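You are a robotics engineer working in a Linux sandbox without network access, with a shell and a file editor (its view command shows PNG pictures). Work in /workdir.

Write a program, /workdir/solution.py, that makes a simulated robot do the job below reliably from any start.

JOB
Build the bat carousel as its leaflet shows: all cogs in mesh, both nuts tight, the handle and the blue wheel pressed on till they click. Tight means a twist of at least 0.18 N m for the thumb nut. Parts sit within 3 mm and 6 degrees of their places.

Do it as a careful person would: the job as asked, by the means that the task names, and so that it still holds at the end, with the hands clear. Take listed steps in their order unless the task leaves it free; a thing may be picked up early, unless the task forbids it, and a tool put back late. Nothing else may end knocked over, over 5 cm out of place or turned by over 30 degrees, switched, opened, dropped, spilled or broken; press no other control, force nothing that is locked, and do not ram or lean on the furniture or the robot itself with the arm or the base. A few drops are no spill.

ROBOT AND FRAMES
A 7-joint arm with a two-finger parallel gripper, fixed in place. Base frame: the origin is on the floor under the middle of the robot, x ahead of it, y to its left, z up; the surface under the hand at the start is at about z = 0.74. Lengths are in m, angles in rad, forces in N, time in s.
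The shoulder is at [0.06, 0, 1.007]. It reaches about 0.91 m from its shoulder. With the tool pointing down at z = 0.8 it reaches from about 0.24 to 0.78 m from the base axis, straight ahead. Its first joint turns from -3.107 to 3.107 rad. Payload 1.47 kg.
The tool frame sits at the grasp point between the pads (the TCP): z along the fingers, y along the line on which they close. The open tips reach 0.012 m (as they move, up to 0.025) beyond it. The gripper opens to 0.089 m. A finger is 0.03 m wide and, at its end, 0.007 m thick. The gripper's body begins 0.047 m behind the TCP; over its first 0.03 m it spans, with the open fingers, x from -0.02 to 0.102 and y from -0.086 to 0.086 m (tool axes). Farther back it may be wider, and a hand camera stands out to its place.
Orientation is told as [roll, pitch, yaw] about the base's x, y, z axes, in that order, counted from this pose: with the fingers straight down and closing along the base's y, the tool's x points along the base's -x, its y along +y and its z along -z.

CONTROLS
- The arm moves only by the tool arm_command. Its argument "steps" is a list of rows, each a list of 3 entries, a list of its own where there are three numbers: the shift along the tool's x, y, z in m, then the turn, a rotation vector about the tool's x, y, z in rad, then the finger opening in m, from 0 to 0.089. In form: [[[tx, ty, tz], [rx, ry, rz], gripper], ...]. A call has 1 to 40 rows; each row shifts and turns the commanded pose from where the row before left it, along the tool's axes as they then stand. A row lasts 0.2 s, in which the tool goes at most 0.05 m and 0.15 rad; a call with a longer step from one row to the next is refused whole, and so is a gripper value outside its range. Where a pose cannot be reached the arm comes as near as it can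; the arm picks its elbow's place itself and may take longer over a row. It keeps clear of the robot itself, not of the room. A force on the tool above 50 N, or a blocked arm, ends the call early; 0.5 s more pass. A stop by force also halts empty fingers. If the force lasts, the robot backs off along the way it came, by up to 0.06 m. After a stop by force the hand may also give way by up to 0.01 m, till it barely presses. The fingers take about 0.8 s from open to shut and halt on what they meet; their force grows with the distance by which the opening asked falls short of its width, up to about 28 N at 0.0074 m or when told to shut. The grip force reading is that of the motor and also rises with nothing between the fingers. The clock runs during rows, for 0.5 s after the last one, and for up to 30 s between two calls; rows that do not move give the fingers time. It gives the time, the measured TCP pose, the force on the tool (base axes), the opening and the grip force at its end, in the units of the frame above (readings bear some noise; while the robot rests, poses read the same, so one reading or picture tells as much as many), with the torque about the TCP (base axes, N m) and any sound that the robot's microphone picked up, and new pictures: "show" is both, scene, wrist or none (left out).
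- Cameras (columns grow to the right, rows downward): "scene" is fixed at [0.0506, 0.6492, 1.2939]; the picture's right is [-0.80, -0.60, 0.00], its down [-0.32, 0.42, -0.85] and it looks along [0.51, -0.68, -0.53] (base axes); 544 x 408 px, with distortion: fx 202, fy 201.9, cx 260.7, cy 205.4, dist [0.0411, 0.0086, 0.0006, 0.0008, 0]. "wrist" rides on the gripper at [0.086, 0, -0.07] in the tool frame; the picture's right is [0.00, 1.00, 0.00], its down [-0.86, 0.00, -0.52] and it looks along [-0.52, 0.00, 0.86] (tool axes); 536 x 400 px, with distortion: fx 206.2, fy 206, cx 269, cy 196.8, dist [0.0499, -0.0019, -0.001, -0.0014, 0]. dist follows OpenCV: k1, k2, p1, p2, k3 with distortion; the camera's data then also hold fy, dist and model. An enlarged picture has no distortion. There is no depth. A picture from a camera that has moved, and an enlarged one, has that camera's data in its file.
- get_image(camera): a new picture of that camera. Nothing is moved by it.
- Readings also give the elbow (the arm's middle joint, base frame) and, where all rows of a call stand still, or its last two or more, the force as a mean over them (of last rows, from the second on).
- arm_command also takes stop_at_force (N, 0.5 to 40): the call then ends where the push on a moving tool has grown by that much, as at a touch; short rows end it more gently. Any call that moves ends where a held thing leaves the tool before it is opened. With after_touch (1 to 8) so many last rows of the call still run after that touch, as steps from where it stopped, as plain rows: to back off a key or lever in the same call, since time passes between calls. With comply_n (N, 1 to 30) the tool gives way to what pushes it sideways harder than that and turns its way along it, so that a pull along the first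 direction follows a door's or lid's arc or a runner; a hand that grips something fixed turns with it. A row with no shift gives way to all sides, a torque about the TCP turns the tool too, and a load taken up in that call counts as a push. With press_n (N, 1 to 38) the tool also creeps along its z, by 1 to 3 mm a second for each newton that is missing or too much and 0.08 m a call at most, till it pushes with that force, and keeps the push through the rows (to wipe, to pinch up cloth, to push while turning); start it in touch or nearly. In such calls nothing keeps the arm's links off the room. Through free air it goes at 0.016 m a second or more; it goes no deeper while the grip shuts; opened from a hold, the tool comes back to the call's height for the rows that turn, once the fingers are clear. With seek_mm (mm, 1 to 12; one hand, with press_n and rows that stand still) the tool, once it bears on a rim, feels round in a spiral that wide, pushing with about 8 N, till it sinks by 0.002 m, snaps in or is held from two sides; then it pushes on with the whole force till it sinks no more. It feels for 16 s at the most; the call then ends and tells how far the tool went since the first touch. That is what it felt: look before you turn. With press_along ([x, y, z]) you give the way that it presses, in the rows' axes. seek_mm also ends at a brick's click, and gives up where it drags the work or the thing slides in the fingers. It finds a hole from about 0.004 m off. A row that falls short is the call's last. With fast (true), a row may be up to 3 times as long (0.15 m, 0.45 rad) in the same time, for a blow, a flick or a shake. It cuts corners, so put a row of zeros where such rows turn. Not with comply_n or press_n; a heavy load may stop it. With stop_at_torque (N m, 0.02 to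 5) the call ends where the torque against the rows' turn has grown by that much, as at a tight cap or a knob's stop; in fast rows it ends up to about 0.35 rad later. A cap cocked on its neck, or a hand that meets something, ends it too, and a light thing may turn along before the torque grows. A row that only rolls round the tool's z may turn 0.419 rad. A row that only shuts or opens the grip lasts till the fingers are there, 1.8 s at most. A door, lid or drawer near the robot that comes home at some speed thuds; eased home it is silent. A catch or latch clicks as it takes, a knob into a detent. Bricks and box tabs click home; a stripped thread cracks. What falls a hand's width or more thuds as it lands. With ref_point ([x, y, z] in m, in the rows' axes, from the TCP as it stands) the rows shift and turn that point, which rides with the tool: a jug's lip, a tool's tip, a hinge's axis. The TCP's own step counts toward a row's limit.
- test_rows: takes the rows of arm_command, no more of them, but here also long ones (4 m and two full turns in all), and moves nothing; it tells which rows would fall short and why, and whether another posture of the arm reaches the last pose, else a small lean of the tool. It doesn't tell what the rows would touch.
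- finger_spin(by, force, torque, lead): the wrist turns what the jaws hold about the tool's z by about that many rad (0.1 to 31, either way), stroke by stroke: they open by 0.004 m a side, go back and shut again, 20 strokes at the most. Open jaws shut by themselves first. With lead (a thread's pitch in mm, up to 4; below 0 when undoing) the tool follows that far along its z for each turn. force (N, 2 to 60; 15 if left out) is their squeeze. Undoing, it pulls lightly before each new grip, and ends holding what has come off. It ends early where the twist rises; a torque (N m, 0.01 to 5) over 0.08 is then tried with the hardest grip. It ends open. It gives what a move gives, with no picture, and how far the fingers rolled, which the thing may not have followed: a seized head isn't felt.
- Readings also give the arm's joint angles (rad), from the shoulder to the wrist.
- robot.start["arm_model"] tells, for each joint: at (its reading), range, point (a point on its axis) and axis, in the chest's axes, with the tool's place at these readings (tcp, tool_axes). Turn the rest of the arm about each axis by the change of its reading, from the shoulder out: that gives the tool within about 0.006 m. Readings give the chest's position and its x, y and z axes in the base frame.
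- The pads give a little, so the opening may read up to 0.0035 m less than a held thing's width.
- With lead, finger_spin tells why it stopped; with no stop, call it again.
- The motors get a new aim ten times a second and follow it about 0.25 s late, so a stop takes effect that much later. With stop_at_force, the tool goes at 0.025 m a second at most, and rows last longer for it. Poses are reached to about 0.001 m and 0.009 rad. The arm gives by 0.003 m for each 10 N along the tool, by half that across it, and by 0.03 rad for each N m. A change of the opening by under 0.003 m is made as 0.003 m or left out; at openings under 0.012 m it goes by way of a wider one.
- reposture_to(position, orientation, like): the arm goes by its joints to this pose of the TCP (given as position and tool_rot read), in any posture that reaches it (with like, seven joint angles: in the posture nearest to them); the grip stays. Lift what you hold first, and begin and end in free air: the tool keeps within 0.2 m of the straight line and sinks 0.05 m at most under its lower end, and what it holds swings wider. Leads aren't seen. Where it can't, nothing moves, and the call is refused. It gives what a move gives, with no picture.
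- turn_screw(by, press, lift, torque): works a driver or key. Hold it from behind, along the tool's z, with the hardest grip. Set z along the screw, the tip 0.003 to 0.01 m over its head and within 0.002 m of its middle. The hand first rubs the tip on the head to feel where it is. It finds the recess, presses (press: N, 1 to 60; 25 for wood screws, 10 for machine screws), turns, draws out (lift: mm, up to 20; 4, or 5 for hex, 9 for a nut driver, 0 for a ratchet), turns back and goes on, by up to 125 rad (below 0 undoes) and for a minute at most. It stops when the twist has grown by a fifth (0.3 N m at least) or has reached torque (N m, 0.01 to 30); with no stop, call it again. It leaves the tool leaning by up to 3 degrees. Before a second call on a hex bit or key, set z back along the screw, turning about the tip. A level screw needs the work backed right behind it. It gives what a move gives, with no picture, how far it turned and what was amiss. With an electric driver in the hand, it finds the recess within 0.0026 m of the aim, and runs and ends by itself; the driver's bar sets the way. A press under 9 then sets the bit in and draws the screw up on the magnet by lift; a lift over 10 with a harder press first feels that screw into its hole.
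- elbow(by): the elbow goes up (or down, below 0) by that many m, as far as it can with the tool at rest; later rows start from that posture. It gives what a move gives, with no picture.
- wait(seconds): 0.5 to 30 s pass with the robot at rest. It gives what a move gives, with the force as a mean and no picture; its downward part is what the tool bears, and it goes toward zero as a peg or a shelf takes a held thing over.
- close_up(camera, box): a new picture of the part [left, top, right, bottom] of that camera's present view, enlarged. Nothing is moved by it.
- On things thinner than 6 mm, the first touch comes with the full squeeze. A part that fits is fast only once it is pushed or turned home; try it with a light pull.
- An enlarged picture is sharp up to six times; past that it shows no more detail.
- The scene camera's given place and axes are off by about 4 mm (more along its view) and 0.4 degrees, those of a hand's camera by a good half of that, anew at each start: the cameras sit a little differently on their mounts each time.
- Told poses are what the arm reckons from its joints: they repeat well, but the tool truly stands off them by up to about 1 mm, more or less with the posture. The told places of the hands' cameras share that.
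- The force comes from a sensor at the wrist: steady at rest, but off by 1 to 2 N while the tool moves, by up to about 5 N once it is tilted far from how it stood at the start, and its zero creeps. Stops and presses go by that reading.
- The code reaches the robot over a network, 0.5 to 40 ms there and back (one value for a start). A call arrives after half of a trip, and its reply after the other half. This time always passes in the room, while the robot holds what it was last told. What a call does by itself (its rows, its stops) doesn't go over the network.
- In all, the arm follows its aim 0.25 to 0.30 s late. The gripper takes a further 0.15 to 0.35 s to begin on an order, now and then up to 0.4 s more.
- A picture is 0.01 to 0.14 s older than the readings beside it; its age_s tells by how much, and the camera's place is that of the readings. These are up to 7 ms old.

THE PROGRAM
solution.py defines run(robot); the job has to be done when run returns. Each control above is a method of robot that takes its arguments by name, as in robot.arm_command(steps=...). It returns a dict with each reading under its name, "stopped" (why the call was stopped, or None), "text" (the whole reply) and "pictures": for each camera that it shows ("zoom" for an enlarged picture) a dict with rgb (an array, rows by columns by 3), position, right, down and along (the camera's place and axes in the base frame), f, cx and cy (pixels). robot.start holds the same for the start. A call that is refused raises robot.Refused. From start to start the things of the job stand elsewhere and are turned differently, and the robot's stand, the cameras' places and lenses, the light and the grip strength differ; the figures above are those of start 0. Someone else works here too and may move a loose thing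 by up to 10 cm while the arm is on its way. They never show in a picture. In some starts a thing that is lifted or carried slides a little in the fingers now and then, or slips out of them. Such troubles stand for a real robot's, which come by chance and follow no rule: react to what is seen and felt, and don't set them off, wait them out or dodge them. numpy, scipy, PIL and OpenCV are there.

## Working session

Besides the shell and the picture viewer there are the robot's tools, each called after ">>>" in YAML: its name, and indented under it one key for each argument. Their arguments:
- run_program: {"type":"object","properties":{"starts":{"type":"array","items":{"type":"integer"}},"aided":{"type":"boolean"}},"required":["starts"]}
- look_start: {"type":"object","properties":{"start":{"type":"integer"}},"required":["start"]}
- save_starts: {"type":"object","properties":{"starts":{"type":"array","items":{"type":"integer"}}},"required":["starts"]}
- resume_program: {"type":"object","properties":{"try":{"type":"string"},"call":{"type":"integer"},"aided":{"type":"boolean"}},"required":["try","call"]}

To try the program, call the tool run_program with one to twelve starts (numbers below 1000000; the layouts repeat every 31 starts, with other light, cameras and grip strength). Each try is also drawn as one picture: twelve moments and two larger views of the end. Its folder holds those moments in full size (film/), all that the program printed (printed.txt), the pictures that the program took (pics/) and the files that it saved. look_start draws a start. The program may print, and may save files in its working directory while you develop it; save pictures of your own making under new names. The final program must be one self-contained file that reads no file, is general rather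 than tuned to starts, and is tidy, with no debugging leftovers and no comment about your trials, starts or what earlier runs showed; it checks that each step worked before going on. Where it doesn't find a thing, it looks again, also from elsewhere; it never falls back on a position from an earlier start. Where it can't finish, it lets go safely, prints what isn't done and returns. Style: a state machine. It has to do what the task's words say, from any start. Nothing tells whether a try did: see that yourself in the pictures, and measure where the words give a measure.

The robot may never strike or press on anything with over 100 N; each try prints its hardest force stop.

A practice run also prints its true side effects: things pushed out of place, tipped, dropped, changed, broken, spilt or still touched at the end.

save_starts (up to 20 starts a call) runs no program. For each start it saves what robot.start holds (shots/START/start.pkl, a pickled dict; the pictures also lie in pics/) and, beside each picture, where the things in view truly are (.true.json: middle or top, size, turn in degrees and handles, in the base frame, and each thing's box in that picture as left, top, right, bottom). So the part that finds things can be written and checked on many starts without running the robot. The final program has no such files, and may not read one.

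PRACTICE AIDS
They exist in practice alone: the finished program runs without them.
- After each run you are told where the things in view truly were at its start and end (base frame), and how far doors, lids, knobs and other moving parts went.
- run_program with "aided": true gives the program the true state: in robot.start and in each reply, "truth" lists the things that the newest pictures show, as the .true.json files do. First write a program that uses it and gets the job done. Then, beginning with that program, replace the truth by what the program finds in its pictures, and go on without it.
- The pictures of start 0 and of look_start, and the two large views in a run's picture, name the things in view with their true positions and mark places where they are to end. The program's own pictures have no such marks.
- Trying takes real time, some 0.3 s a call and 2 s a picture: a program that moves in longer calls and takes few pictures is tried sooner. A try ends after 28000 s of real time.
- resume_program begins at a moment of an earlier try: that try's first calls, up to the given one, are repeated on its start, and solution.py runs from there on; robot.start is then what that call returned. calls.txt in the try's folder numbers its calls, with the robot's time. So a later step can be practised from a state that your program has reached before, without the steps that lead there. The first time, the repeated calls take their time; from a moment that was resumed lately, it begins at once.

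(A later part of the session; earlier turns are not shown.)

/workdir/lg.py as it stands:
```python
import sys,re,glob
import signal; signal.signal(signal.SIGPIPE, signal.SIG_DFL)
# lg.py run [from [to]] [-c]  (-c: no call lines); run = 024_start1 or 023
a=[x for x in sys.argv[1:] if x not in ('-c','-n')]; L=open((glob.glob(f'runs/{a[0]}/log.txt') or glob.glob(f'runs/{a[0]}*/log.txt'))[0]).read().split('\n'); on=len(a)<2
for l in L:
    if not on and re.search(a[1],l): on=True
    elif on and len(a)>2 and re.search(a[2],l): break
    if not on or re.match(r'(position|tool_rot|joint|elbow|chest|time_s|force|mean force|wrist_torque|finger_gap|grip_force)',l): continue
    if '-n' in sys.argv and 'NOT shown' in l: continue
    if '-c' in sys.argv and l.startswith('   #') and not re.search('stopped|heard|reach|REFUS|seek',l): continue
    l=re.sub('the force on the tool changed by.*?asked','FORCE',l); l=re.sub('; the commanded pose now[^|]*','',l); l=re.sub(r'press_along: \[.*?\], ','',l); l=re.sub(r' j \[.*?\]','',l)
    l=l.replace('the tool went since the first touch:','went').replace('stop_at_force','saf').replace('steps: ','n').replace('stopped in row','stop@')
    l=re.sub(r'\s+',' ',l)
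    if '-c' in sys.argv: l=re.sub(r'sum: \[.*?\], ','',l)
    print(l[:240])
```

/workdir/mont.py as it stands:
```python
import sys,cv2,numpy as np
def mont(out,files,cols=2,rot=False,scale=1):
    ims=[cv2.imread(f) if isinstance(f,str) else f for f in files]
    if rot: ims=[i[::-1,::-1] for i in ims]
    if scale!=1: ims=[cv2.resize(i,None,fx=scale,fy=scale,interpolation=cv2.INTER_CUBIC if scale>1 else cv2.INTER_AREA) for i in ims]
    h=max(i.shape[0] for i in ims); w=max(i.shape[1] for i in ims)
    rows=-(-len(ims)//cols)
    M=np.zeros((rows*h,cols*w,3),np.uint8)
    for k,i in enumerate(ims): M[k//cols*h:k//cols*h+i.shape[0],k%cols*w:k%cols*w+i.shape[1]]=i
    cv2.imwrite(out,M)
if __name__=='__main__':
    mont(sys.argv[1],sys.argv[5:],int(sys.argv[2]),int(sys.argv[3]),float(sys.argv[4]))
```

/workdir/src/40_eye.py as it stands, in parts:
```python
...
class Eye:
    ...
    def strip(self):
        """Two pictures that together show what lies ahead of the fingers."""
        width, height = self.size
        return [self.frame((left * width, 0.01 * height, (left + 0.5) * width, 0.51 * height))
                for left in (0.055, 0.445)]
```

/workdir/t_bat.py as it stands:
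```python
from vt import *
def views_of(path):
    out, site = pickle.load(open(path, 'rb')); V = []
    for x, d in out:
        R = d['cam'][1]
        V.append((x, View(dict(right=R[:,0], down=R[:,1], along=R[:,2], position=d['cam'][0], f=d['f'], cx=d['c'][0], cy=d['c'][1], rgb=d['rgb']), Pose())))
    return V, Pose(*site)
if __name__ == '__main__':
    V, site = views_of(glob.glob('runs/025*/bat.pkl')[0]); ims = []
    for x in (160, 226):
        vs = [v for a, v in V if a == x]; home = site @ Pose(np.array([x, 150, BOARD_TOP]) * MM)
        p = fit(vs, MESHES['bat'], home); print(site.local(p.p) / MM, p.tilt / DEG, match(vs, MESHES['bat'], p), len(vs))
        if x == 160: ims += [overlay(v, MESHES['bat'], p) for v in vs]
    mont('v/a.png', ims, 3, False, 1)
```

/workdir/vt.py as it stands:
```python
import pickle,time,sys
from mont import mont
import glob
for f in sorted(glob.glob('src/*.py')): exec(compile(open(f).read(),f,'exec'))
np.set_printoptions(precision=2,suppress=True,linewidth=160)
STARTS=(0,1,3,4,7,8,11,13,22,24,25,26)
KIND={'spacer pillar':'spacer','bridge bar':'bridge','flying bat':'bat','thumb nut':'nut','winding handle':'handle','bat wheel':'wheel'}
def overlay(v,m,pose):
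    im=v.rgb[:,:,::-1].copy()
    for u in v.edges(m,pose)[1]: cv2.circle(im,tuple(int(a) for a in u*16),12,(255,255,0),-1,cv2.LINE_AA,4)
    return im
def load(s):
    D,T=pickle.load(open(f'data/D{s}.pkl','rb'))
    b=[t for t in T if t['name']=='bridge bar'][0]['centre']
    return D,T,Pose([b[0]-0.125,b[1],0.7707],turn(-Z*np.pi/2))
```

```bash
cd /workdir; cat src/30_vision.py
```

```text
# ---------------------------------------------------------------- seeing

class View:
    """An enlarged picture of the hand camera, with the camera's corrected place."""

    def __init__(self, picture, lens, screens=()):
        axes = np.c_[picture["right"], picture["down"], picture["along"]]
        self.told = Pose(picture["position"], turn(turn_of(axes)))
        self.camera = self.told @ lens
        self.tool = self.told @ CAMERA_MOUNT.inverse()
        self.f, self.centre = picture["f"], np.array([picture["cx"], picture["cy"]])
        self.rgb = np.asarray(picture["rgb"], np.uint8)
        self.size = np.array(self.rgb.shape[1::-1])
        self.screens = list(screens)    # (mesh, pose) of things that may stand in the way
        self.slopes = self.slope_tensor(self.rgb, 1.1)

    @staticmethod
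    def slope_tensor(rgb, blur):
        """Products of the gradients of brightness and of two colour differences, in units of their grain."""
        r, g, b = np.moveaxis(np.log(cv2.GaussianBlur(rgb.astype(np.float32), (0, 0), blur) + 25), 2, 0)
        tensor = np.zeros(r.shape + (3,), np.float32)
        for channel, floor in (((r + g + b) / 3, 0.004), (r - g, 0.002), ((r + g) / 2 - b, 0.003)):
            gy, gx = np.gradient(channel)
            grain = max(floor, 1.5 * np.median(np.hypot(gx, gy)))
            tensor += np.dstack([gx * gx, gx * gy, gy * gy]) / grain ** 2
        return tensor

    def project(self, points):
        q = self.camera.local(points)
        return q[..., :2] / np.maximum(q[..., 2:], 1e-3) * self.f + self.centre

    def rays(self, pixels):
        q = (np.asarray(pixels, float) - self.centre) / self.f
        return np.concatenate([q, np.ones(q.shape[:-1] + (1,))], -1) @ self.camera.R.T

    def on_level(self, pixels, z):
        rays = self.rays(pixels)
        return self.camera.p + rays * (z - self.camera.p[2]) / np.minimum(rays[..., 2:], -1e-3)

    def pixel_size(self, point):
        return max(self.camera.local(point)[2], 0.03) / self.f

    def edges(self, mesh, pose, most=None, screened=True):
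        """A thing's edge points in sight: places, pixels, normals in the picture, weights, outline flags."""
        index, outline = mesh.edges(pose.local(self.camera.p), most)
        points = pose(mesh.points[index])
        pixels = self.project(points)
        keep = np.all((pixels > 4) & (pixels < self.size - 5), 1)
        for screen, place in self.screens if screened else ():
            keep[keep] = ~screen.hides(place.local(points[keep]), place.local(self.camera.p))
        index, outline, points, pixels = index[keep], outline[keep], points[keep], pixels[keep]
        along = self.project(points + mesh.tangents[index] @ pose.R.T * 0.1 * MM) - pixels
        seen = np.linalg.norm(along, axis=1) * self.pixel_size(pose(mesh.middle)) / (0.1 * MM)
        weights = mesh.lengths[index] / MM * np.minimum(seen, 1) * np.where(outline, 1, 0.5)
        return points, pixels, unit(along)[:, ::-1] * [1, -1], weights, outline

    def peaks(self, pixels, normals, reach):
        """The three likeliest edges across each model edge: offsets in pixels and strengths from 0 to 1."""
        steps = np.arange(-reach - 1, reach + 2, dtype=np.float32)
        spots = (pixels[:, None] + steps[:, None] * normals[:, None]).astype(np.float32)
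        xx, xy, yy = np.moveaxis(cv2.remap(self.slopes, spots[..., 0], spots[..., 1], cv2.INTER_LINEAR), 2, 0)
        across = edge_strength(xx, xy, yy, normals[:, :1], normals[:, 1:])
        before, here, after = across[:, :-2], across[:, 1:-1], across[:, 2:]
        strength = np.where((here > before) & (here >= after), saturate(here), 0)
        offset = steps[1:-1] + 0.5 * (before - after) / np.minimum(before - 2 * here + after, -1e-3)
        best = np.argsort(-strength * np.exp(-(steps[1:-1] / (1.2 * reach)) ** 2), 1)[:, :3]
        return np.take_along_axis(offset, best, 1), np.take_along_axis(strength, best, 1)


def edge_strength(xx, xy, yy, nx, ny):
    across = xx * nx * nx + 2 * xy * nx * ny + yy * ny * ny
    return np.sqrt(np.maximum(across - 3 * (xx + yy - across), 0))


def saturate(strength):
    excess = np.maximum(strength - 1.2, 0)
    return excess / (excess + 1.5)


def measure_edges(view, mesh, pose, reach):
    """For each edge point: how it moves with a shift and a turn of the thing, and the edges found near it."""
    points, pixels, normals, weights, _ = view.edges(mesh, pose)
    if len(points) == 0:
        return np.zeros((0, 3)), np.zeros((0, 3)), np.zeros((0, 3)), np.zeros((0, 3)), np.zeros(0), np.zeros(0)
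    q = view.camera.local(points)
    size = q[:, 2] / view.f
    offsets, strengths = view.peaks(pixels, normals, max(3, math.ceil(reach / np.median(size))))
    ways = np.c_[normals, -np.sum(normals * q[:, :2], 1) / q[:, 2]] @ view.camera.R.T
    return points, ways, offsets * size[:, None], strengths, weights, size


def solve_edges(jacobian, offsets, strengths, weights, size, reach, stiffness, pull):
    """The step that best brings the model's edges onto those found, held back by a prior."""
    step = np.zeros(jacobian.shape[1])
    for spread in np.geomspace(0.6, 0.25, 5) * reach:
        spread = np.maximum(spread, 0.8 * size)[:, None]
        likely = strengths * np.exp(-0.5 * ((offsets - (jacobian @ step)[:, None]) / spread) ** 2)
        total = likely.sum(1)
        target = (likely * offsets).sum(1) / (total + 1e-12)
        trust = weights * total / (total + 0.15) / (9 * spread[:, 0] ** 2)
        weighted = jacobian.T * trust
        step = np.linalg.solve(weighted @ jacobian + stiffness, weighted @ target + stiffness @ pull)
    return step


def fit(views, mesh, pose, reaches=(3, 1.5, 0.8, 0.5), slack=(10, 10, 10, 30, 30, 30), axes=np.eye(3)):
    """Refine a thing's pose on the edges in the views.

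    reaches: how far to look for edges in each round, in mm. slack: how far the pose may be off,
    in mm along and degrees about the given axes.
    """
    prior, frame = pose, np.kron(np.eye(2), axes)
    stiffness = frame @ np.diag((np.array(slack) * np.repeat([MM, DEG], 3)) ** -2.0) @ frame.T
    for reach in reaches:
        middle = pose(mesh.middle)
        points, ways, *found = map(np.concatenate, zip(*(measure_edges(v, mesh, pose, reach * MM) for v in views)))
        pull = np.r_[prior(mesh.middle) - middle, turn_of(prior.R @ pose.R.T)]
        step = solve_edges(np.c_[ways, np.cross(points - middle, ways)], *found, reach * MM, stiffness, pull)
        R = turn(step[3:]) @ pose.R
        pose = Pose(middle + step[:3] - R @ mesh.middle, R)
    return pose


def match(views, mesh, pose):
    """The share of a thing's edges that the views bear out, and their length in mm."""
    _, _, offsets, strengths, weights, size = map(
        np.concatenate, zip(*(measure_edges(view, mesh, pose, 0.5 * MM) for view in views)))
    spread = np.maximum(0.3 * MM, 1.2 * size)[:, None]
    found = (strengths * np.exp(-0.5 * (offsets / spread) ** 2)).max(1, initial=0)
    return found @ weights / (weights.sum() + 1e-9), weights.sum()


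def calibrate(views, mesh, pose, lens):
    """Fit the pose of a thing seen from many sides together with the camera's error on its mount."""
    stiffness = np.diag(np.repeat([20 * MM, 10 * DEG, 4 * MM, 0.5 * DEG], 3) ** -2.0)
    for reach in (6, 5, 4, 3, 2, 1.5, 1, 0.6, 0.4):
        blocks = []
        for view in views:
            view.camera = camera = view.told @ lens
            points, ways, *found = measure_edges(view, mesh, pose, reach * MM)
            own = np.c_[ways, np.cross(points - pose.p, ways)]
            mount = np.c_[ways @ camera.R, np.cross(points - camera.p, ways) @ camera.R]
            blocks.append([np.c_[own, -mount]] + found)
        pull = np.r_[np.zeros(6), -lens.p, -turn_of(lens.R)]
        step = solve_edges(*map(np.concatenate, zip(*blocks)), reach * MM, stiffness, pull)
        pose = Pose(pose.p + step[:3], turn(step[3:6]) @ pose.R)
        lens = lens @ Pose(step[6:9], turn(step[9:]))
    for view in views:
        view.camera = view.told @ lens
    return pose, lens


class EdgeMaps:
    """A view's edges on a coarse grid, by direction, for trying a thing in many places at once."""

    def __init__(self, view, point, cell, reach):
        self.view, self.span = view, math.ceil(reach / cell)
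        self.scale = min(1.0, view.pixel_size(point) / cell)
        small = cv2.resize(view.rgb, None, fx=self.scale, fy=self.scale, interpolation=cv2.INTER_AREA)
        xx, xy, yy = np.moveaxis(View.slope_tensor(small, 0.7), 2, 0)
        known = np.zeros((8,) + xx.shape, np.uint8)     # edges of things that are accounted for
        for mesh, pose in view.screens[:-1]:
            way, y, x, _ = self.marks(mesh, pose, True)
            for side in (-1, 0, 1):
                known[(way + side) % 8, y, x] = 1
        maps = []
        for a, taken in zip(np.arange(8) * math.pi / 8, known):
            found = saturate(edge_strength(xx, xy, yy, math.cos(a), math.sin(a)) / 2)
            found = np.where(cv2.dilate(taken, np.ones((3, 3))), np.minimum(found, 0.25), found)
            found = cv2.GaussianBlur(cv2.dilate(found, np.ones((2, 2))), (0, 0), 0.8)
            maps.append(np.pad(found - 0.25, self.span + 1))
        self.windows = np.lib.stride_tricks.sliding_window_view(np.array(maps), (2 * self.span + 1,) * 2, (1, 2))

    def cells(self, point, places):
        """Where in a score table the thing lands when it is moved from point to each place."""
        shift = np.round((self.view.project(places) - self.view.project(point)) * self.scale).astype(int)
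        x, y = np.clip(shift + self.span, 0, 2 * self.span).T
        return y * (2 * self.span + 1) + x

    def marks(self, mesh, pose, screened):
        """A thing's edge points on the grid: their directions, rows, columns and weights."""
        _, pixels, normals, weights, _ = self.view.edges(mesh, pose, screened=screened)
        x, y = np.minimum(np.round(pixels * self.scale), np.floor(self.view.size * self.scale) - 1).astype(int).T
        return np.round(np.arctan2(normals[:, 1], normals[:, 0]) * 8 / math.pi).astype(int) % 8, y, x, weights

    def scores(self, mesh, pose):
        way, y, x, weights = self.marks(mesh, pose, False)
        return weights.astype(np.float32) @ self.windows[way, y + 1, x + 1].reshape(len(x), -1) if len(x) else 0


def search(views, mesh, attitudes, point, levels, reach=22 * MM, cell=0.9 * MM, keep=6):
    """The likeliest poses of a thing whose middle is near point and whose foot is between two levels."""
    maps = [EdgeMaps(view, point, cell, 1.5 * reach) for view in views]
    steps = np.arange(-reach, reach + 1e-6, 1.3 * cell)
    heights = np.arange(levels[0], levels[1] + mesh.radius, 1.3 * cell)
    x, y, z = np.meshgrid(point[0] + steps, point[1] + steps, heights, indexing="ij")
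    places = np.stack([x, y, z], -1)
    cells = [m.cells(point, places.reshape(-1, 3)).reshape(x.shape) for m in maps]
    found = []
    for R in attitudes:
        foot = heights + ((mesh.corners - mesh.middle) @ R[2]).min()
        layers = np.flatnonzero((foot > levels[0] - cell) & (foot < levels[1] + cell))
        pose = Pose(point - R @ mesh.middle, R)
        tables = [(m.scores(mesh, pose), c[:, :, layers]) for m, c in zip(maps, cells)]
        total = sum(table[c] if np.ndim(table) else 0.0 * c for table, c in tables)
        i, j, k = np.unravel_index(total.argmax(), total.shape)
        found.append((total[i, j, k], Pose(places[i, j, layers[k]] - R @ mesh.middle, R)))
    best = []
    for _, pose in sorted(found, key=lambda item: -item[0]):
        if len(best) < keep and all(np.linalg.norm(turn_of(pose.R @ other.R.T)) > 8 * DEG for other in best):
            best.append(pose)
    return best
```

View /workdir/v/a.png

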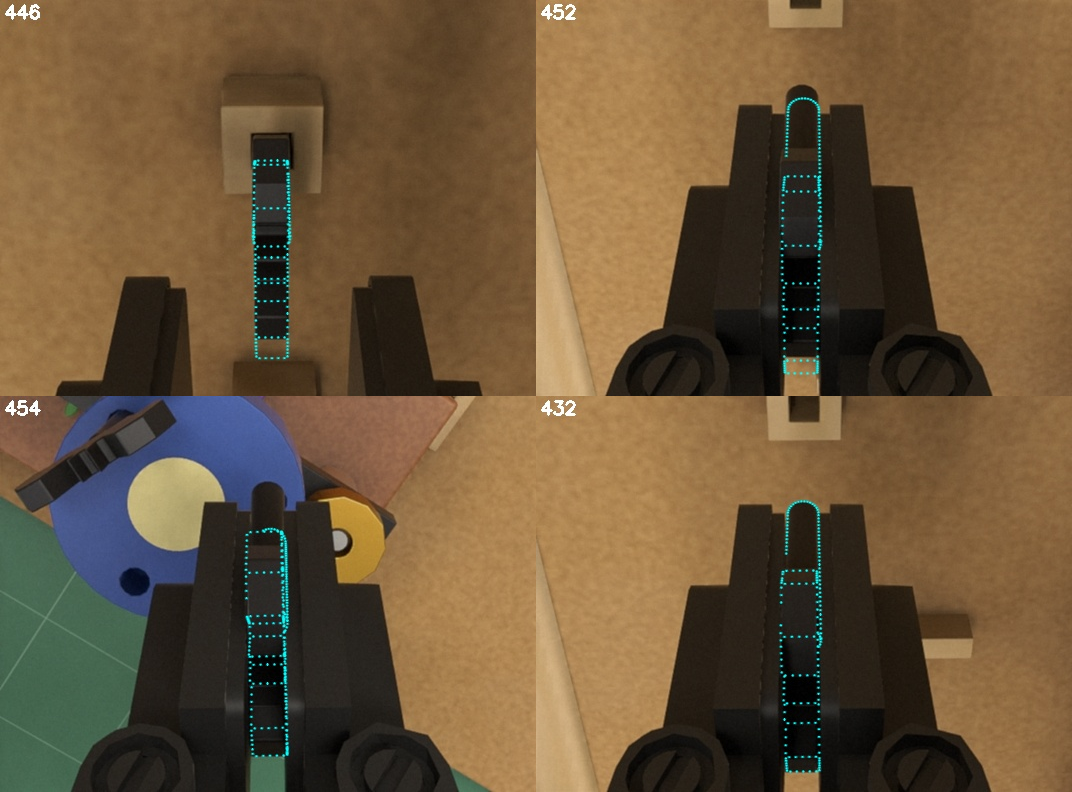

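```bash
cd /workdir; cat src/40_eye.py
```

```text
# ---------------------------------------------------------------- finding things

# Each part's colours, as ranges of the log ratios red/green and green/blue and of log brightness,
# all less those of the board; the area in mm² that it shows from above; its middle's height in mm.
GREY = [(-0.36, -0.15, -0.55, -0.21, -0.5, 9)]
YELLOW = [(-0.4, 0.2, 0.27, 9, -1.2, 9), (-0.4, -0.16, -0.06, 9, 0, 9)]
BLACK = [(-0.5, 0.3, -0.6, 0.4, -9, -0.7)]
SHEEN = [(-0.4, -0.12, -0.6, -0.2, -9, 0.2)]    # of a black face that catches the light
LOOKS = {
    "bridge": (BLACK + SHEEN, 5500, 12),
    "wheel": ([(-9, -0.2, -9, -0.6, -2, 9)], 2700, 30),
    "bat": (BLACK + SHEEN, 450, 12),
    "orange cog": ([(0.24, 9, 0, 9, -2, 9)], 1900, 10),
    "purple cog": ([(-0.15, 9, -9, -0.6, -2, 9)], 1200, 12),
    "green cog": ([(-9, -0.5, -0.02, 9, -2, 9)], 1400, 8),
    "handle": (YELLOW, 700, 9),
    "nut": (YELLOW, 620, 10),
    "white cog": (GREY, 750, 10),
    "spacer": (GREY, 260, 20),
}


def tints(rgb):
    r, g, b = np.moveaxis(np.log(cv2.GaussianBlur(rgb.astype(np.float32), (0, 0), 0.8) + 8), 2, 0)
    return np.dstack([r - g, g - b, g])


def tinted(picture, ranges):
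    """The mask of a picture of tints that lies in any of the ranges."""
    masks = [cv2.inRange(picture, bounds[::2], bounds[1::2]) for bounds in np.array(ranges, float)]
    return np.maximum.reduce(masks)


def sample(view, picture, points):
    """Which points a view shows, and the picture's values there."""
    pixels = np.round(view.project(points)).astype(int)
    shown = np.all((pixels >= 0) & (pixels < view.size), -1)
    return shown, picture[pixels[shown, 1], pixels[shown, 0]]


def evidence(views, mesh, pose):
    share, length = match(views, mesh, pose)
    return (share - 0.25) * length


def best_fit(views, mesh, starts, *settings):
    """Fit from several first guesses, and keep the pose that explains most edges."""
    return max((fit(views, mesh, start, *settings) for start in starts), key=lambda p: evidence(views, mesh, p))


def levelled(views, mesh, pose):
    """The same pose set level, if it is nearly so and the views allow it."""
    up = pose.R[:, np.abs(pose.R[2]).argmax()]
    R = swing(up * np.sign(up[2]), Z) @ pose.R
    if np.linalg.norm(turn_of(R @ pose.R.T)) > 14 * DEG:
        return pose
    level = fit(views, mesh, Pose(pose(mesh.middle) - R @ mesh.middle, R), (2, 1, 0.5), (5, 5, 5, 0.02, 0.02, 10))
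    return level if evidence(views, mesh, level) > 0.88 * evidence(views, mesh, pose) else pose


def squared(views, kind, pose):
    """The same pose, turned about its axis or slid along the bar till holes or a square top match too."""
    if kind == "bridge":
        return best_fit(views, MESHES[kind], [pose @ Pose(X * x * MM) for x in range(-36, 37, 4)], (2, 1, 0.5))
    if kind == "wheel":
        starts = [pose.spun(a * DEG) for a in np.arange(-60, 60, 7.5)]
        return best_fit(views, MESHES[kind], starts, (2, 1, 0.5), (0.1, 0.1, 0.05, 0.1, 0.1, 5), pose.R)
    if kind not in SHAFTS.values():
        return pose
    poses = [pose.spun(wrap(k * PERIODS[kind], 90) * DEG) for k in range(TEETH[kind] // 4)]
    tops = [fit(views, SQUARE, start, (1, 0.5), (0.5, 0.5, 0.5, 0.1, 0.1, 0.1)) for start in poses]
    scores = [match(views, SQUARE, top)[0] for top in tops]
    note("   square", np.array(scores))
    return poses[np.argmax(scores)]


@functools.cache
def attitudes(kind):
    """The ways that a part may lie."""
    if kind == "bridge":                # flat or on edge
        return [turn(Z * a * DEG) @ turn(X * roll * DEG) for a in np.arange(0, 180, 1.5) for roll in (0, 90)]
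    spin, step = (20, 20) if PERIODS[kind] > 40 else (14, 15)
    spins = np.linspace(0, PERIODS[kind], round(PERIODS[kind] / spin) if kind != "nut" else 1, endpoint=False)
    found = []
    for tilt in np.linspace(0, 180, 2 * round(90 / step) + 1):
        count = max(1, round(360 * math.sin(tilt * DEG) / step))
        for way in np.arange(count) * 2 * math.pi / count if tilt <= 90 or kind not in EITHER_WAY_UP else ():
            lean = turn(np.array([math.cos(way), math.sin(way), 0]) * tilt * DEG)
            found += [lean @ turn(Z * a * DEG) for a in spins]
    return found


class Survey:
    """Pictures of a stretch of the table from above."""

    def __init__(self, views):
        self.views = views
        self.tints = [tints(view.rgb) for view in views]

    def plinth_guesses(self, level):
        """Poses of the reddish patches of about the plinth's size, the likeliest first."""
        cell = 2.5 * MM
        x, y = np.meshgrid(np.arange(0.2, 0.95, cell), np.arange(-0.6, 0.7, cell), indexing="ij")
        grid = np.stack([x, y, np.full(x.shape, level)], -1)
        total, count = np.zeros(grid.shape), np.zeros(x.shape)
        for view, picture in zip(self.views, self.tints):
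            shown, values = sample(view, picture, grid)
            total[shown] += values
            count[shown] += 1
        colour = total / np.maximum(count, 1)[..., None]
        redness = colour[..., 0] - 0.85 * colour[..., 1]
        wood = np.median(redness[(count > 0) & (colour[..., 0] > 0)])
        mask = ((count > 0) & (redness > wood + 0.09)).astype(np.uint8)
        mask = cv2.morphologyEx(cv2.morphologyEx(mask, cv2.MORPH_CLOSE, np.ones((5, 5))), cv2.MORPH_OPEN, np.ones((13, 13)))
        guesses = []
        for contour in cv2.findContours(mask, cv2.RETR_EXTERNAL, cv2.CHAIN_APPROX_SIMPLE)[0]:
            corners = cv2.boxPoints(cv2.minAreaRect(contour))[:, ::-1] * cell + grid[0, 0, :2]
            short, long = sorted(np.diff(corners[:3], axis=0), key=np.linalg.norm)
            misfit = abs(np.linalg.norm(long) - 0.25) + abs(np.linalg.norm(short) - 0.1)
            heading = math.atan2(long[1], long[0]) + (math.pi if long[1] > 0 else 0)
            guesses.append((misfit, Pose(np.r_[corners.mean(0), level], turn(Z * heading))))
        return [pose for misfit, pose in sorted(guesses, key=lambda item: item[0]) if misfit < 0.08]

    def board_tint(self, site):
        x, y = np.meshgrid(np.arange(-320, 320, 10), np.arange(-70, 220, 10))
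        points = site(np.stack([x, y, np.full(x.shape, BOARD_TOP)], -1) * MM)
        values = [sample(view, picture, points)[1] for view, picture in zip(self.views, self.tints)]
        return np.median(np.concatenate(values), 0)

    def leaflet(self, site):
        starts = [site @ Pose(np.array([x, y, TABLE_TOP]) * MM, turn(X * LEAFLET_LEAN))
                  for x in (-40, -15, 15, 40) for y in (245, 260, 275, 290)]
        views = [view for view in self.views if len(view.edges(LEAFLET, starts[5])[0]) > 20]
        return best_fit(views, LEAFLET, starts, (12, 8, 5, 3, 2), (40, 40, 0.1, 0.05, 0.05, 4))

    def clutter(self, world, board):
        """Points on large pale things, such as a cloth, beside the board."""
        points = []
        for view, picture in zip(self.views, self.tints):
            mask = cv2.morphologyEx(tinted(picture - board, GREY), cv2.MORPH_CLOSE, np.ones((15, 15)))
            mask = cv2.morphologyEx(mask, cv2.MORPH_OPEN, np.ones((55, 55)))
            points.append(view.on_level(np.argwhere(mask[::8, ::8])[:, ::-1] * 8, world.level(TABLE_TOP + 25)))
        x, y, _ = world.site.local(np.concatenate(points)).T
        cells = np.unique(np.round(np.c_[x, y][(np.abs(x) > 0.335) & (np.abs(x) < 0.55) & (y < 0.2)] * 100), axis=0)
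        return world.site(np.concatenate([np.c_[cells * 10, np.full(len(cells), TABLE_TOP + height)]
                                          for height in (15, 35, 55)]) * MM)

    def sightings(self, kind, world, board):
        """Where patches of a part's colour and size lie on their own, the likeliest first."""
        ranges, area, height = LOOKS[kind]
        level, spots = world.level(BOARD_TOP - 3 + height), []
        known = [thing.pose(thing.mesh.corners) for thing in world.things if LOOKS[thing.kind][0][0] == ranges[0]]
        for view, picture in zip(self.views, self.tints):
            mask = cv2.morphologyEx(tinted(picture - board, ranges), cv2.MORPH_CLOSE, np.ones((5, 5)))
            for corners in known:
                outline = cv2.convexHull(view.project(corners).clip(-1e4, 1e4).astype(np.int32))
                cv2.polylines(cv2.fillConvexPoly(mask, outline, 0), [outline], True, 0, 9)
            mask = cv2.morphologyEx(mask, cv2.MORPH_OPEN, np.ones((3, 3)))
            _, _, stats, centres = cv2.connectedComponentsWithStats(mask)
            for (x, y, w, h, pixels), centre in zip(stats[1:], centres[1:]):
                point, ray = view.on_level(centre, level), unit(view.rays(centre))
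                seen = pixels * (view.pixel_size(point) / MM) ** 2 * (ray @ view.camera.axis)
                around = np.count_nonzero(mask[max(0, y - 20):y + h + 20, max(0, x - 20):x + w + 20])
                cut = min(x, y) == 0 or x + w == view.size[0] or y + h == view.size[1]
                score = min(seen / area, area / seen) * pixels / around * (0.6 if cut else 1)
                if score > 0.06 and not world.is_scenery(view.camera.p, point):
                    spots.append((score, point))
        found = []
        while spots:
            middle = max(spots, key=lambda spot: spot[0])[1]
            group = [spot for spot in spots if math.dist(spot[1], middle) < 0.022]
            spots = [spot for spot in spots if math.dist(spot[1], middle) >= 0.022]
            scores = np.array([score for score, _ in group])
            found.append((scores.max() + 0.1 * scores.sum(), scores @ [point for _, point in group] / scores.sum()))
        return [point for _, point in sorted(found, key=lambda item: -item[0] * (0.2 if world.is_taken(item[1]) else 1))]


class Eye:
    """Takes enlarged pictures with the hand camera."""

    def __init__(self, arm):
        picture = arm.robot.start["pictures"]["wrist"]
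        self.arm, self.lens = arm, Pose()
        self.f, self.centre = picture["f"], np.array([picture["cx"], picture["cy"]])
        self.size, self.bulge = np.array(picture["rgb"].shape[1::-1]), picture["dist"][0]

    def frame(self, box, screens=()):
        picture = self.arm.robot.close_up(camera="wrist", box=[int(side) for side in box])["pictures"]["zoom"]
        view = View(picture, self.lens, screens)
        view.screens.append((Hand.at(self.arm.gap).screen, view.tool))
        self.arm.stands_at(view.tool)
        return view

    def look(self, point, radius, screens=()):
        """A picture of all that lies within a radius of a point."""
        q = (self.arm.pose @ CAMERA_MOUNT @ self.lens).local(point)
        depth = max(q[2], 0.03)
        spot = q[:2] / depth
        middle = spot * (1 + self.bulge * spot @ spot) * self.f + self.centre
        half = np.clip(radius * self.f / depth * math.sqrt(1 + spot @ spot), 34, self.size[1] / 2 - 2)
        half = half * self.size / self.size[1]
        middle = np.clip(middle, half, self.size - half)
        return self.frame(np.r_[middle - half, middle + half], screens)

    def strip(self):
        """Two pictures that together show what lies ahead of the fingers."""
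        width, height = self.size
        return [self.frame((left * width, 0.01 * height, (left + 0.5) * width, 0.51 * height))
                for left in (0.055, 0.445)]
```

```bash
cd /workdir; sed -n 440,462p runs/032_start124/calls.txt; ls runs/032_start124/pics | wc -l; ls runs/032_start124/pics | tr '\n' ' ' | cut -c1-1500; cat st.py dev_run.py; python3 lg.py 032_start124 | grep "shown bat" | head -8; ls runs/032_start124/state*
```

```text
440 1317.5 s arm_command
441 1318.7 s arm_command
442 1320.9 s arm_command
443 1321.0 s close_up
444 1321.7 s close_up
445 1326.2 s arm_command
446 1326.2 s close_up
447 1327.9 s arm_command
448 1330.9 s arm_command
449 1332.5 s arm_command
450 1333.9 s arm_command
451 1335.7 s arm_command
452 1335.7 s close_up
453 1342.1 s arm_command
454 1342.2 s close_up
455 1342.4 s close_up
456 1343.2 s close_up
457 1345.6 s arm_command
458 1346.4 s arm_command
459 1348.5 s arm_command
460 1349.7 s arm_command
461 1351.7 s arm_command
462 1352.9 s arm_command
464
000_scene.json 000_scene.png 000_wrist.json 000_wrist.png 004_zoom.json 004_zoom.png 005_zoom.json 005_zoom.png 007_zoom.json 007_zoom.png 008_zoom.json 008_zoom.png 011_zoom.json 011_zoom.png 012_zoom.json 012_zoom.png 014_zoom.json 014_zoom.png 015_zoom.json 015_zoom.png 018_zoom.json 018_zoom.png 019_zoom.json 019_zoom.png 021_zoom.json 021_zoom.png 022_zoom.json 022_zoom.png 025_zoom.json 025_zoom.png 026_zoom.json 026_zoom.png 029_zoom.json 029_zoom.png 030_zoom.json 030_zoom.png 032_zoom.json 032_zoom.png 033_zoom.json 033_zoom.png 036_zoom.json 036_zoom.png 037_zoom.json 037_zoom.png 039_zoom.json 039_zoom.png 040_zoom.json 040_zoom.png 043_zoom.json 043_zoom.png 044_zoom.json 044_zoom.png 046_zoom.json 046_zoom.png 047_zoom.json 047_zoom.png 050_zoom.json 050_zoom.png 054_zoom.json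 054_zoom.png 057_zoom.json 057_zoom.png 061_zoom.json 061_zoom.png 064_zoom.json 064_zoom.png 068_zoom.json 068_zoom.png 071_zoom.json 071_zoom.png 074_zoom.json 074_zoom.png 077_zoom.json 077_zoom.png 080_zoom.json 080_zoom.png 084_zoom.json 084_zoom.png 087_zoom.json 087_zoom.png 090_zoom.json 090_zoom.png 092_zoom.json 092_zoom.png 095_zoom.json 095_zoom.png 097_zoom.json 097_zoom.png 100_zoom.json 100_zoom.png 1010_zoom.json 1010_zoom.png 1012_zoom.json 1012_zoom.png 1013_zoom.json 1013_zoom.png 1015_zoom.json 1015_zoom.png 1017_zoom.json 1017_zoom.png 1019_zoom.json 1019_zoom.png 1025_zoom.json 1025_zoom.png 1028_zoom.json 1028_zoom.png 1029_zoom.json 1029_zoom.png 102_zoom.json 102_zo
from vt import *
class Fake:
    def __init__(s, start): s.start = start
def note(*a): print(*a)
def fmt(p): return f'[{p.p[0]/MM:.1f} {p.p[1]/MM:.1f} {p.p[2]/MM:.1f}] tilt {p.tilt/DEG:.1f} head {p.heading/DEG:.1f}'
def state(path):
    d = pickle.load(open(path, 'rb')); b = Builder(Fake(d['start'])); b.arm.aim = Pose(*d['aim'])
    W = b.world = b.scout.world = World(Pose(*d['site'])); W.leaflet = Pose(*d['leaf']); W.clutter = d['clutter']
    for k, p, f in d['things']: W.things.append(Thing(k, Pose(*p))); W.things[-1].fitted = f
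    b.planner = b.scout.planner = Planner(b.arm, W); b.carousel = Carousel(W); b.handler = Handler(b.scout); b.carousel.parts = [W.things[i] for i in d['parts']]
    return b

STOP_AT = ()
import traceback
def dump(b, tag):
    W = b.world
    if W is None: return
    P = lambda p: None if p is None else (p.p, p.R)
    pickle.dump(dict(site=P(W.site), leaf=P(W.leaflet), clutter=W.clutter, things=[(t.kind, P(t.pose), t in b.carousel.parts) for t in W.things],
        parts=[W.things.index(t) for t in b.carousel.parts], lens=P(b.scout.eye.lens), board=b.scout.board, aim=P(b.arm.aim), error=P(b.arm.error), opening=b.arm.opening,
        start={k: (v if k != 'pictures' else {'wrist': {a: (c if a != 'rgb' else np.zeros((400, 536, 0))) for a, c in v['wrist'].items()}}) for k, v in b.start.items() if k != 'truth'}), open(f'state_{tag}.pkl', 'wb'))
def restore(robot, blob):
    import base64
    d = pickle.loads(base64.b64decode(blob)); now = robot.start; robot.start = d['start']; robot.n = d.get('n', 0)
    b = Builder(robot); b.start = d['start']; b.arm.reply = now; b.arm.aim = Pose(*d['aim']); b.arm.error = Pose(*d['error']); b.arm.opening = d['opening']
    W = b.world = b.scout.world = World(Pose(*d['site'])); W.leaflet = Pose(*d['leaf']); W.clutter = d['clutter']
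    for k, p, f in d['things']: W.things.append(Thing(k, Pose(*p))); W.things[-1].fitted = f
    b.planner = b.scout.planner = Planner(b.arm, W); b.carousel = Carousel(W); b.carousel.parts = [W.things[i] for i in d['parts']]
    b.handler = Handler(b.scout); b.scout.eye.lens = Pose(*d['lens']); b.scout.board = d['board']
    return b
def _trace(name):
    f = getattr(Builder, name)
    def g(self):
        if name == 'choose': dump(self, f'{LOG[0].n:04d}')
        t0 = _time.process_time()
        if name not in ('choose', 'tick_off'): note(f'== {name} {self.thing.kind if self.thing else ""} (after call {LOG[0].n})')
        try: r = f(self)
        except Trouble as e:
            note('TROUBLE', e)
            if str(e) == 'stop': EXPERIMENT(self); raise SystemExit('stop')
            raise
        if name == 'choose' and r is State.PICK:
            p = self.plan; a, c = self.thing.pose @ p.hold, p.place @ p.hold
            note(f'== choose (call {LOG[0].n}) {self.thing.kind} direct={self.direct} w{p.width/MM:.0f} open{p.opening/MM:.0f} cost {p.cost:.2f} lean {180-a.tilt/DEG:.0f}->{180-c.tilt/DEG:.0f} tip', p.hold([0, 0, tip_reach(p.width)]) / MM, f'cpu {_time.process_time()-t0:.1f}')
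        return r
    setattr(Builder, name, g)
for _s in State:
    if hasattr(Builder, _s.value): _trace(_s.value)
RESUME = None
def truth(b, *names):
    r = b.arm.robot.get_image(camera="wrist")
    for t in r.get("truth", []):
        if any(n in t["name"] for n in names) and math.dist(t["centre"][:2], b.arm.pose.p[:2]) < 0.09: note("   truth", t["name"], np.round(b.world.site.local(t["centre"]) / MM, 1), "yaw", t.get("yaw"), "tilt", t.get("tilt"))
def where(b): note("  at", fmt(b.world.site.inverse() @ b.arm.pose @ b.handler.grip), "torque", b.arm.reply["wrist_torque"])
def EXPERIMENT(b): pass
def run(robot):
    robot = LOG[0] = Logged(robot); t0 = _time.process_time(); b = None
    try:
        if RESUME: b = restore(robot, RESUME); b.run(State.CHOOSE)
        else: b = Builder(robot); b.start = robot.start; b.run()
    except (Exception, SystemExit):
        note(traceback.format_exc()); print(traceback.format_exc()[-400:])
    finally:
        flush_views(0); print('parts', len(b.carousel.parts) if b and b.carousel else 0, 'cpu', round(_time.process_time() - t0))
 shown bat [160.6 149.6 -21.5] tilt 0.0 head 0.2 0.58/279 pic 55 true [0, 1, 1] tilt 0 yaw -0
 shown bat [226.2 149.4 -22.1] tilt 0.0 head -0.0 0.70/284 pic 59 true [0, 1, 1] tilt 0 yaw -0
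 shown bat [292.5 149.4 -21.6] tilt 0.0 head -179.9 0.66/285 pic 63 true [0, 1, 1] tilt 0 yaw 180
 shown bat [160.4 149.9 -21.6] tilt 0.1 head -0.2 0.81/110 pic 426 true [0, 2, 1] tilt 0 yaw -0
 shown bat [160.4 149.8 28.4] tilt 0.6 head 0.3 0.60/122 pic 432 true [0, 1, 1] tilt 0 yaw -1
 shown bat [36.9 10.3 117.2] tilt 0.2 head 64.8 0.71/122 pic 434 true [-1, 0, 1] tilt 1 yaw -0
 shown bat [38.1 8.7 78.0] tilt 0.2 head 64.2 0.83/115 pic 444 true [-1, 1, 0] tilt 0 yaw 0
 shown bat [222.9 147.8 -22.0] tilt 0.1 head -0.2 0.63/114 pic 446 true [0, -2, 1] tilt 0 yaw -0
runs/032_start124/state_0102.pkl
runs/032_start124/state_0119.pkl
runs/032_start124/state_0139.pkl
runs/032_start124/state_0159.pkl
runs/032_start124/state_0177.pkl
runs/032_start124/state_0196.pkl
runs/032_start124/state_0215.pkl
runs/032_start124/state_0238.pkl
runs/032_start124/state_0257.pkl
runs/032_start124/state_0286.pkl
runs/032_start124/state_0297.pkl
runs/032_start124/state_0324.pkl
runs/032_start124/state_0333.pkl
runs/032_start124/state_0346.pkl
runs/032_start124/state_0376.pkl
runs/032_start124/state_0424.pkl
runs/032_start124/state_0444.pkl
runs/032_start124/state_0677.pkl
runs/032_start124/state_0697.pkl
runs/032_start124/state_0711.pkl
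runs/032_start124/state_0725.pkl
runs/032_start124/state_0734.pkl
runs/032_start124/state_0954.pkl
runs/032_start124/state_0977.pkl
```

```bash
cd /workdir; cat base.py | head -60; sed -n 1,60p t_bat2.py
```

```text
import numpy as np, cv2, pickle
from scipy.spatial.transform import Rotation as Rot
R0=np.diag([-1.,1,-1])
def rot_of(rpy): return Rot.from_euler('xyz',rpy).as_matrix()@R0
class Arm:
    def __init__(s,robot):
        s.r=robot; s.last=robot.start; s.p=np.array(robot.start['position']); s.R=rot_of(robot.start['tool_rot']); s.g=robot.start['finger_gap']
    def move(s,p=None,R=None,g=None,step=0.045,**kw):
        p=s.p if p is None else np.array(p,float); R=s.R if R is None else R; g=s.g if g is None else g
        rv=Rot.from_matrix(s.R.T@R).as_rotvec()
        n=int(max(1,np.ceil(np.linalg.norm(p-s.p)/step),np.ceil(np.linalg.norm(rv)/0.14)))
        rows=[];Rc=s.R.copy()
        for i in range(n):
            rows.append([list(Rc.T@((p-s.p)/n)),list(rv/n),g]); Rc=Rc@Rot.from_rotvec(rv/n).as_matrix()
        for i in range(0,n,40):
            s.last=s.r.arm_command(steps=[[list(map(float,a)),list(map(float,b)),float(c)] for a,b,c in rows[i:i+40]],**kw)
        s.p,s.R,s.g=p,R,g
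        return s.last
def save(name,pic):
    cv2.imwrite(name+'.png',pic['rgb'][:,:,::-1]); pickle.dump(pic,open(name+'.pkl','wb'))
CAM=np.array([0.086,0,-0.07]); 
CAMR=np.array([[0,1,0],[-0.8555,0,-0.518],[-0.518,0,0.8555]]).T
def project(pic,P):
    P=np.atleast_2d(P)-pic['position']
    z=P@pic['along']; x=P@pic['right']/z; y=P@pic['down']/z
    if 'dist' in pic:
        k1,k2,p1,p2,k3=pic['dist']; r2=x*x+y*y; k=1+k1*r2+k2*r2*r2+k3*r2**3
        x,y=x*k+2*p1*x*y+p2*(r2+2*x*x), y*k+p1*(r2+2*y*y)+2*p2*x*y
    return np.c_[pic['f']*x+pic['cx'],pic.get('fy',pic['f'])*y+pic['cy']]
def look(a,P,dist,pitch=0.0,yaw=0.0,half=0.04,name=None,off=0.25):
    R=rot_of([0,pitch,yaw]); d=R@CAMR@np.array([0,-np.sin(off),np.cos(off)])
    c=np.array(P)-d*dist
    r=a.move(c-R@CAM,R,show='wrist')
    pic=r['pictures']['wrist']
    u,v=project(pic,P)[0]; h=max(45,half*pic['f']/dist)
    z=a.r.close_up(camera='wrist',box=[int(u-h),int(v-h*0.75),int(u+h),int(v+h*0.75)])
    if name: save(name,z['pictures']['zoom'])
    return z['pictures']['zoom']
from t_bat import *
V, site = views_of(glob.glob('runs/025*/bat.pkl')[0])
def solids(half, t, r):
    half = [tuple(h) for h in half]
    outline = np.array(half + [(-x, z) for x, z in half[::-1]])
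    core = np.c_[np.clip(outline[:, 0], -13, 13), np.full(len(outline), 38)]
    rings = ((core, t), (outline, t), (outline, -t), (core, -t))
    wings = np.array([np.c_[ring[:, 0], np.full(len(ring), y), ring[:, 1]] for ring, y in rings])
    return [wings, rod(r, 12, half[0][1])]
half = np.array([(4.5, 32.2), (7.4, 30.5), (10.35, 35), (14.2, 32.8), (16.8, 38.4), (13.65, 44.7), (8.2, 46.2), (4.2, 40.6), (2.35, 40.7), (2, 45.6), (0.7, 42.9)]) - [0, 0.8]
holder = Mesh([block(-8.5, 8.5, -8.5, 8.5, 0, 12)])
G = []
for x in (160, 226):
    vs = [v for a, v in V if a == x]; home = site @ Pose(np.array([x, 150, BOARD_TOP]) * MM)
    for v in vs: v.screens = [(MESHES['bat'], home)]
    h = fit(vs, holder, home, slack=(5, 5, 5, .05, .05, 3)); print('holder', site.local(h.p) / MM, match(vs, holder, h))
    for v in vs: v.screens = []
    G.append([vs, home])
P = np.r_[half.ravel(), 2.45, 3]
def mesh(P): return Mesh(solids(P[:-2].reshape(-1, 2), P[-2], P[-1]), 0.7)
def score(P):
    m = mesh(P); s = 0
    for vs, p in G:
        _, _, off, st, w, size = map(np.concatenate, zip(*(measure_edges(v, m, p, 0.8 * MM) for v in vs)))
        s += (st * np.exp(-0.5 * (off / (0.25 * MM)) ** 2)).max(1) @ w / w.sum()
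    return s / 2
for step in (0.4, 0.25, 0.15, 0.1):
    for g in G: g[1] = fit(g[0], mesh(P), g[1], (1.5, 0.8, 0.5), (3, 3, 0.01, 0.3, 0.3, 3))
    best = score(P)
    for k in range(len(P)):
        for d in (step, -step):
            while True:
                Q = P.copy(); Q[k] += d; s = score(Q)
                if s > best + 1e-4: P, best = Q, s
                else: break
    print(step, best, [(site.local(g[1].p) / MM, g[1].tilt / DEG) for g in G])
print(P[:-2].reshape(-1, 2).tolist(), P[-2:])
mont('v/a.png', [overlay(v, mesh(P), G[0][1]) for v in G[0][0][:2]], 2, False, 1.5)
```

```bash
cd /workdir; python3 lg.py 032_start124 "choose \(call 677" | cut -c1-200 | grep -v "^ #\|^ left" | head -60; grep -h "^grip SLID" runs/03[02]*/log.txt -A1 | grep -B1 "shown bat" | grep -v "^--" | paste - - | cut -c1-220
```

```text
== choose (call 677) bat direct=True w6 open20 cost 0.72 lean 0->1 tip [ 0. 0. 17.5] cpu 0.1
== pick bat (after call 677)
 shown bat [292.7 149.9 -21.6] tilt 0.1 head -180.0 0.81/132 pic 679 true [-1, 2, 1] tilt 0 yaw 180
grip kept [-0.06 -0.65 -0.01] [ 0.34 -0.86 -0.06]
 shown bat [292.2 151.0 28.7] tilt 1.0 head 180.0 0.60/117 pic 685 true [-1, 2, 0] tilt 0 yaw 180
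== put_on bat (after call 685)
grip kept [-0.12 0.13 -0. ] [-0.32 0.24 -0.17]
 shown bat [74.2 12.3 118.1] tilt 0.6 head -55.6 0.62/122 pic 687 true [0, 1, 1] tilt 0 yaw -180
site change [1.17 0.19 0. ] 0.1 [ 0.68 297.03] False
base change [-0.55 -0.19 -0.01] 0.28 [ 0.79 326.45]
== check bat (after call 695)
base change [ 0.14 -0.12 -0.03] 0.25 [ 0.77 313.12]
 shown bat [73.5 9.9 79.4] tilt 0.7 head -55.4 0.71/133 pic 697 true [0, 0, -1] tilt 4 yaw 180
== choose (call 697) bat direct=False w6 open20 cost 1.65 lean 6->15 tip [-8.89 0. 23.12] cpu 7.7
== pick bat (after call 697)
 shown bat [-270.7 4.8 -19.3] tilt 69.1 head 123.7 0.80/124 pic 699 true [0, 0, 1] tilt 69 yaw -0
grip kept [ 0.04 -0.61 0. ] [ 0.5 -0.53 1.17]
 shown bat [-271.0 4.1 30.2] tilt 68.6 head 122.3 0.68/103 pic 705 true [0, 0, 0] tilt 69 yaw 2
== set_down bat (after call 705)
 shown bat [-284.2 -9.6 -5.5] tilt 89.1 head 179.2 0.43/147 pic 711 true [0, 9, -5] tilt 69 yaw 1
== choose (call 711) bat direct=False w6 open20 cost 5.64 lean 44->45 tip [ 0.42 0. 18.85] cpu 0.8
== pick bat (after call 711)
 shown bat [-285.9 -9.4 -5.6] tilt 89.0 head 178.8 0.57/129 pic 714 true [1, 7, -5] tilt 69 yaw 2
grip SLID [-8. -0.33 4.77] [ -0.08 -23.56 -1.37]
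 shown bat [-280.8 -10.4 26.5] tilt 65.5 head -179.3 0.57/160 pic 720 true [0, 9, 4] tilt 69 yaw -2
== set_down bat (after call 720)
 shown bat [-260.3 -9.0 -21.8] tilt 1.2 head -152.3 0.44/161 pic 725 true [4, -5, -11] tilt 69 yaw 2
== choose (call 725) bat direct=True w6 open20 cost 0.80 lean 1->1 tip [ 0. 0. 15.1] cpu 0.0
== pick bat (after call 725)
 NOT shown bat [-260.4 -8.4 -21.8] tilt 1.2 head -153.0 0.15/131 pic 727 true [3, -5, -11] tilt 69 yaw 3
== find bat (after call 727)
 shown bat [-270.8 -14.6 -25.8] tilt 53.7 head -149.4 0.49/287 pic 734 true [1, 0, 2] tilt 69 yaw -1
== choose (call 734) bat direct=True w6 open20 cost 3.02 lean 31->22 tip [-1.68 0. 21.43] cpu 0.1
== pick bat (after call 734)
 shown bat [-270.7 -15.0 -23.9] tilt 53.8 head -150.1 0.70/139 pic 736 true [1, 0, 0] tilt 69 yaw -0
grip kept [ 0.61 -0.7 -0.01] [-0.04 -0.01 0.89]
 shown bat [-270.8 -15.3 26.7] tilt 53.8 head -151.1 0.62/104 pic 742 true [1, 0, 0] tilt 69 yaw 4
== put_on bat (after call 742)
grip kept [ 0.43 -0.05 -0. ] [-0.01 -0.79 0.4 ]
 shown bat [58.5 -23.3 117.0] tilt 0.4 head 4.6 0.57/99 pic 745 true [0, 3, 2] tilt 16 yaw 1
site change [-1.17 0.57 0. ] 0.06 [ 0.67 417.47] False
base change [ 0.98 -0.44 -0.05] -0.13 [ 0.77 292.28]
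grip kept [ 0.03 0. -0. ] [0.08 0.11 0.16]
 shown bat [59.5 -21.3 116.9] tilt 0.6 head 4.8 0.57/99 pic 780 true [-1, 3, 2] tilt 16 yaw 2
site change [ 0.34 -0.24 -0. ] 0.02 [ 0.67 412.17] False
base change [ 0.2 0.06 -0.06] 0.1 [ 0.77 297.78]
grip kept [-0.07 -0.02 -0.01] [-0.1 0.04 -0.09]
 shown bat [59.5 -21.5 117.3] tilt 0.2 head 4.9 0.56/98 pic 815 true [-1, 3, 2] tilt 16 yaw 2
site change [ 0. 0.02 -0. ] -0.0 [ 0.67 418.75] False
base change [ 0.14 0.24 -0.02] -0.12 [ 0.78 297.81]
grip kept [ 0.07 0.02 -0. ] [-0.01 -0.04 -0.33]
 shown bat [59.5 -21.4 117.9] tilt 0.3 head 4.7 0.58/103 pic 850 true [-1, 3, 2] tilt 16 yaw 1
site change [-0.02 0.12 -0.01] 0.02 [ 0.68 416.56] False
base change [ 0.23 -0.06 -0.06] 0.02 [ 0.78 298.13]
grip kept [ 0.01 -0.03 -0.01] [-0.07 -0.01 0.19]
 shown bat [59.9 -21.0 116.7] tilt 0.2 head 4.6 0.59/99 pic 885 true [-1, 4, 1] tilt 16 yaw 1
site change [ 0.24 -0.24 -0. ] -0.01 [ 0.68 414.9 ] False
base change [ 0.09 0.11 -0.03] 0.14 [ 0.78 299.87]
grip kept [-0.07 -0.04 -0.01] [-0.03 0.15 0.32]
 shown bat [58.7 -21.6 116.8] tilt 0.3 head 4.3 0.57/94 pic 920 true [0, 4, 2] tilt 16 yaw 1
grip SLID [0.02 0.12 1.36] [ 0.3  -0.29  0.01]	  shown bat [224.7 149.4 26.8] tilt 0.5 head -0.0 0.56/126 pic 635 true [0, -1, 0] tilt 0 yaw -0
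grip SLID [-1.29 -0.16 -5.4 ] [ -0.13 -20.06   1.99]	  shown bat [127.4 112.2 29.2] tilt 69.9 head 133.3 0.49/79 pic 729 true [-1, -1, -6] tilt 90 yaw -179
grip SLID [ 0.54 -0.26  2.09] [-0.92  0.57  1.14]	  shown bat [57.7 -22.9 115.2] tilt 1.4 head -179.6 0.60/144 pic 810 true [1, 2, 0] tilt 2 yaw -178
grip SLID [ 0.01 -0.    1.68] [ 0.12 -0.54  0.2 ]	  shown bat [53.0 -22.1 115.8] tilt 0.9 head 166.2 0.62/125 pic 633 true [0, 1, 0] tilt 1 yaw -0
grip SLID [-0.91 -0.39  1.4 ] [ -0.21 -18.18  -1.32]	  shown bat [214.4 147.8 27.5] tilt 18.2 head 1.2 0.54/140 pic 452 true [0, -3, 3] tilt 0 yaw -2
grip SLID [-8.   -0.33  4.77] [ -0.08 -23.56  -1.37]	  shown bat [-280.8 -10.4 26.5] tilt 65.5 head -179.3 0.57/160 pic 720 true [0, 9, 4] tilt 69 yaw -2
grip SLID [-0.02  0.09  3.38] [ 0.27  0.28 -1.26]	  shown bat [44.7 16.0 114.1] tilt 0.2 head 39.7 0.54/126 pic 418 true [0, 1, 1] tilt 0 yaw -1
grip SLID [0.01 0.01 4.06] [-0.21 -0.08 -0.06]	  shown bat [64.4 -21.1 113.3] tilt 0.8 head -161.6 0.74/110 pic 449 true [0, -1, 1] tilt 1 yaw -180
```

```bash
cd /workdir; cat vt.py | head -40; cat runs/032_start124/pics/440_zoom.json; cat > pc.py <<'E'
from st import *
import json, re
def pic_of(run, call):
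    cs = [int(l.split()[0]) for l in open(f'runs/{run}/calls.txt') if l.strip().endswith('close_up')]
    fs = sorted(glob.glob(f'runs/{run}/pics/*_zoom.png'), key=lambda f: int(f.split('/')[-1].split('_')[0]))
    assert len(cs) == len(fs), (len(cs), len(fs))
    f = fs[cs.index(call)]
    d = json.load(open(f[:-3] + 'json')); d['rgb'] = cv2.imread(f)[:, :, ::-1]
    return d
E
python3 -c "
from pc import *
d=pic_of('032_start124',446); print({k:v for k,v in d.items() if k!='rgb'})"
```

```text
import pickle,time,sys
from mont import mont
import glob
for f in sorted(glob.glob('src/*.py')): exec(compile(open(f).read(),f,'exec'))
np.set_printoptions(precision=2,suppress=True,linewidth=160)
STARTS=(0,1,3,4,7,8,11,13,22,24,25,26)
KIND={'spacer pillar':'spacer','bridge bar':'bridge','flying bat':'bat','thumb nut':'nut','winding handle':'handle','bat wheel':'wheel'}
def overlay(v,m,pose):
    im=v.rgb[:,:,::-1].copy()
    for u in v.edges(m,pose)[1]: cv2.circle(im,tuple(int(a) for a in u*16),12,(255,255,0),-1,cv2.LINE_AA,4)
    return im
def load(s):
    D,T=pickle.load(open(f'data/D{s}.pkl','rb'))
    b=[t for t in T if t['name']=='bridge bar'][0]['centre']
    return D,T,Pose([b[0]-0.125,b[1],0.7707],turn(-Z*np.pi/2))
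{"position": [0.6043, -0.152, 0.9716], "right": [-0.6863, -0.7273, -0.0069], "down": [-0.624, 0.5839, 0.5195], "along": [-0.3737, 0.3607, -0.8545], "f": 950.4, "cx": 272.1, "cy": 270.1, "age_s": 0.02}{'position': [0.6936, -0.3425, 0.9055], 'right': [-1.0, -0.006, 0.0009], 'down': [-0.0047, 0.8544, 0.5195], 'along': [-0.0039, 0.5195, -0.8545], 'f': 983.9, 'cx': 277.2, 'cy': 180.0, 'age_s': 0.035}
```

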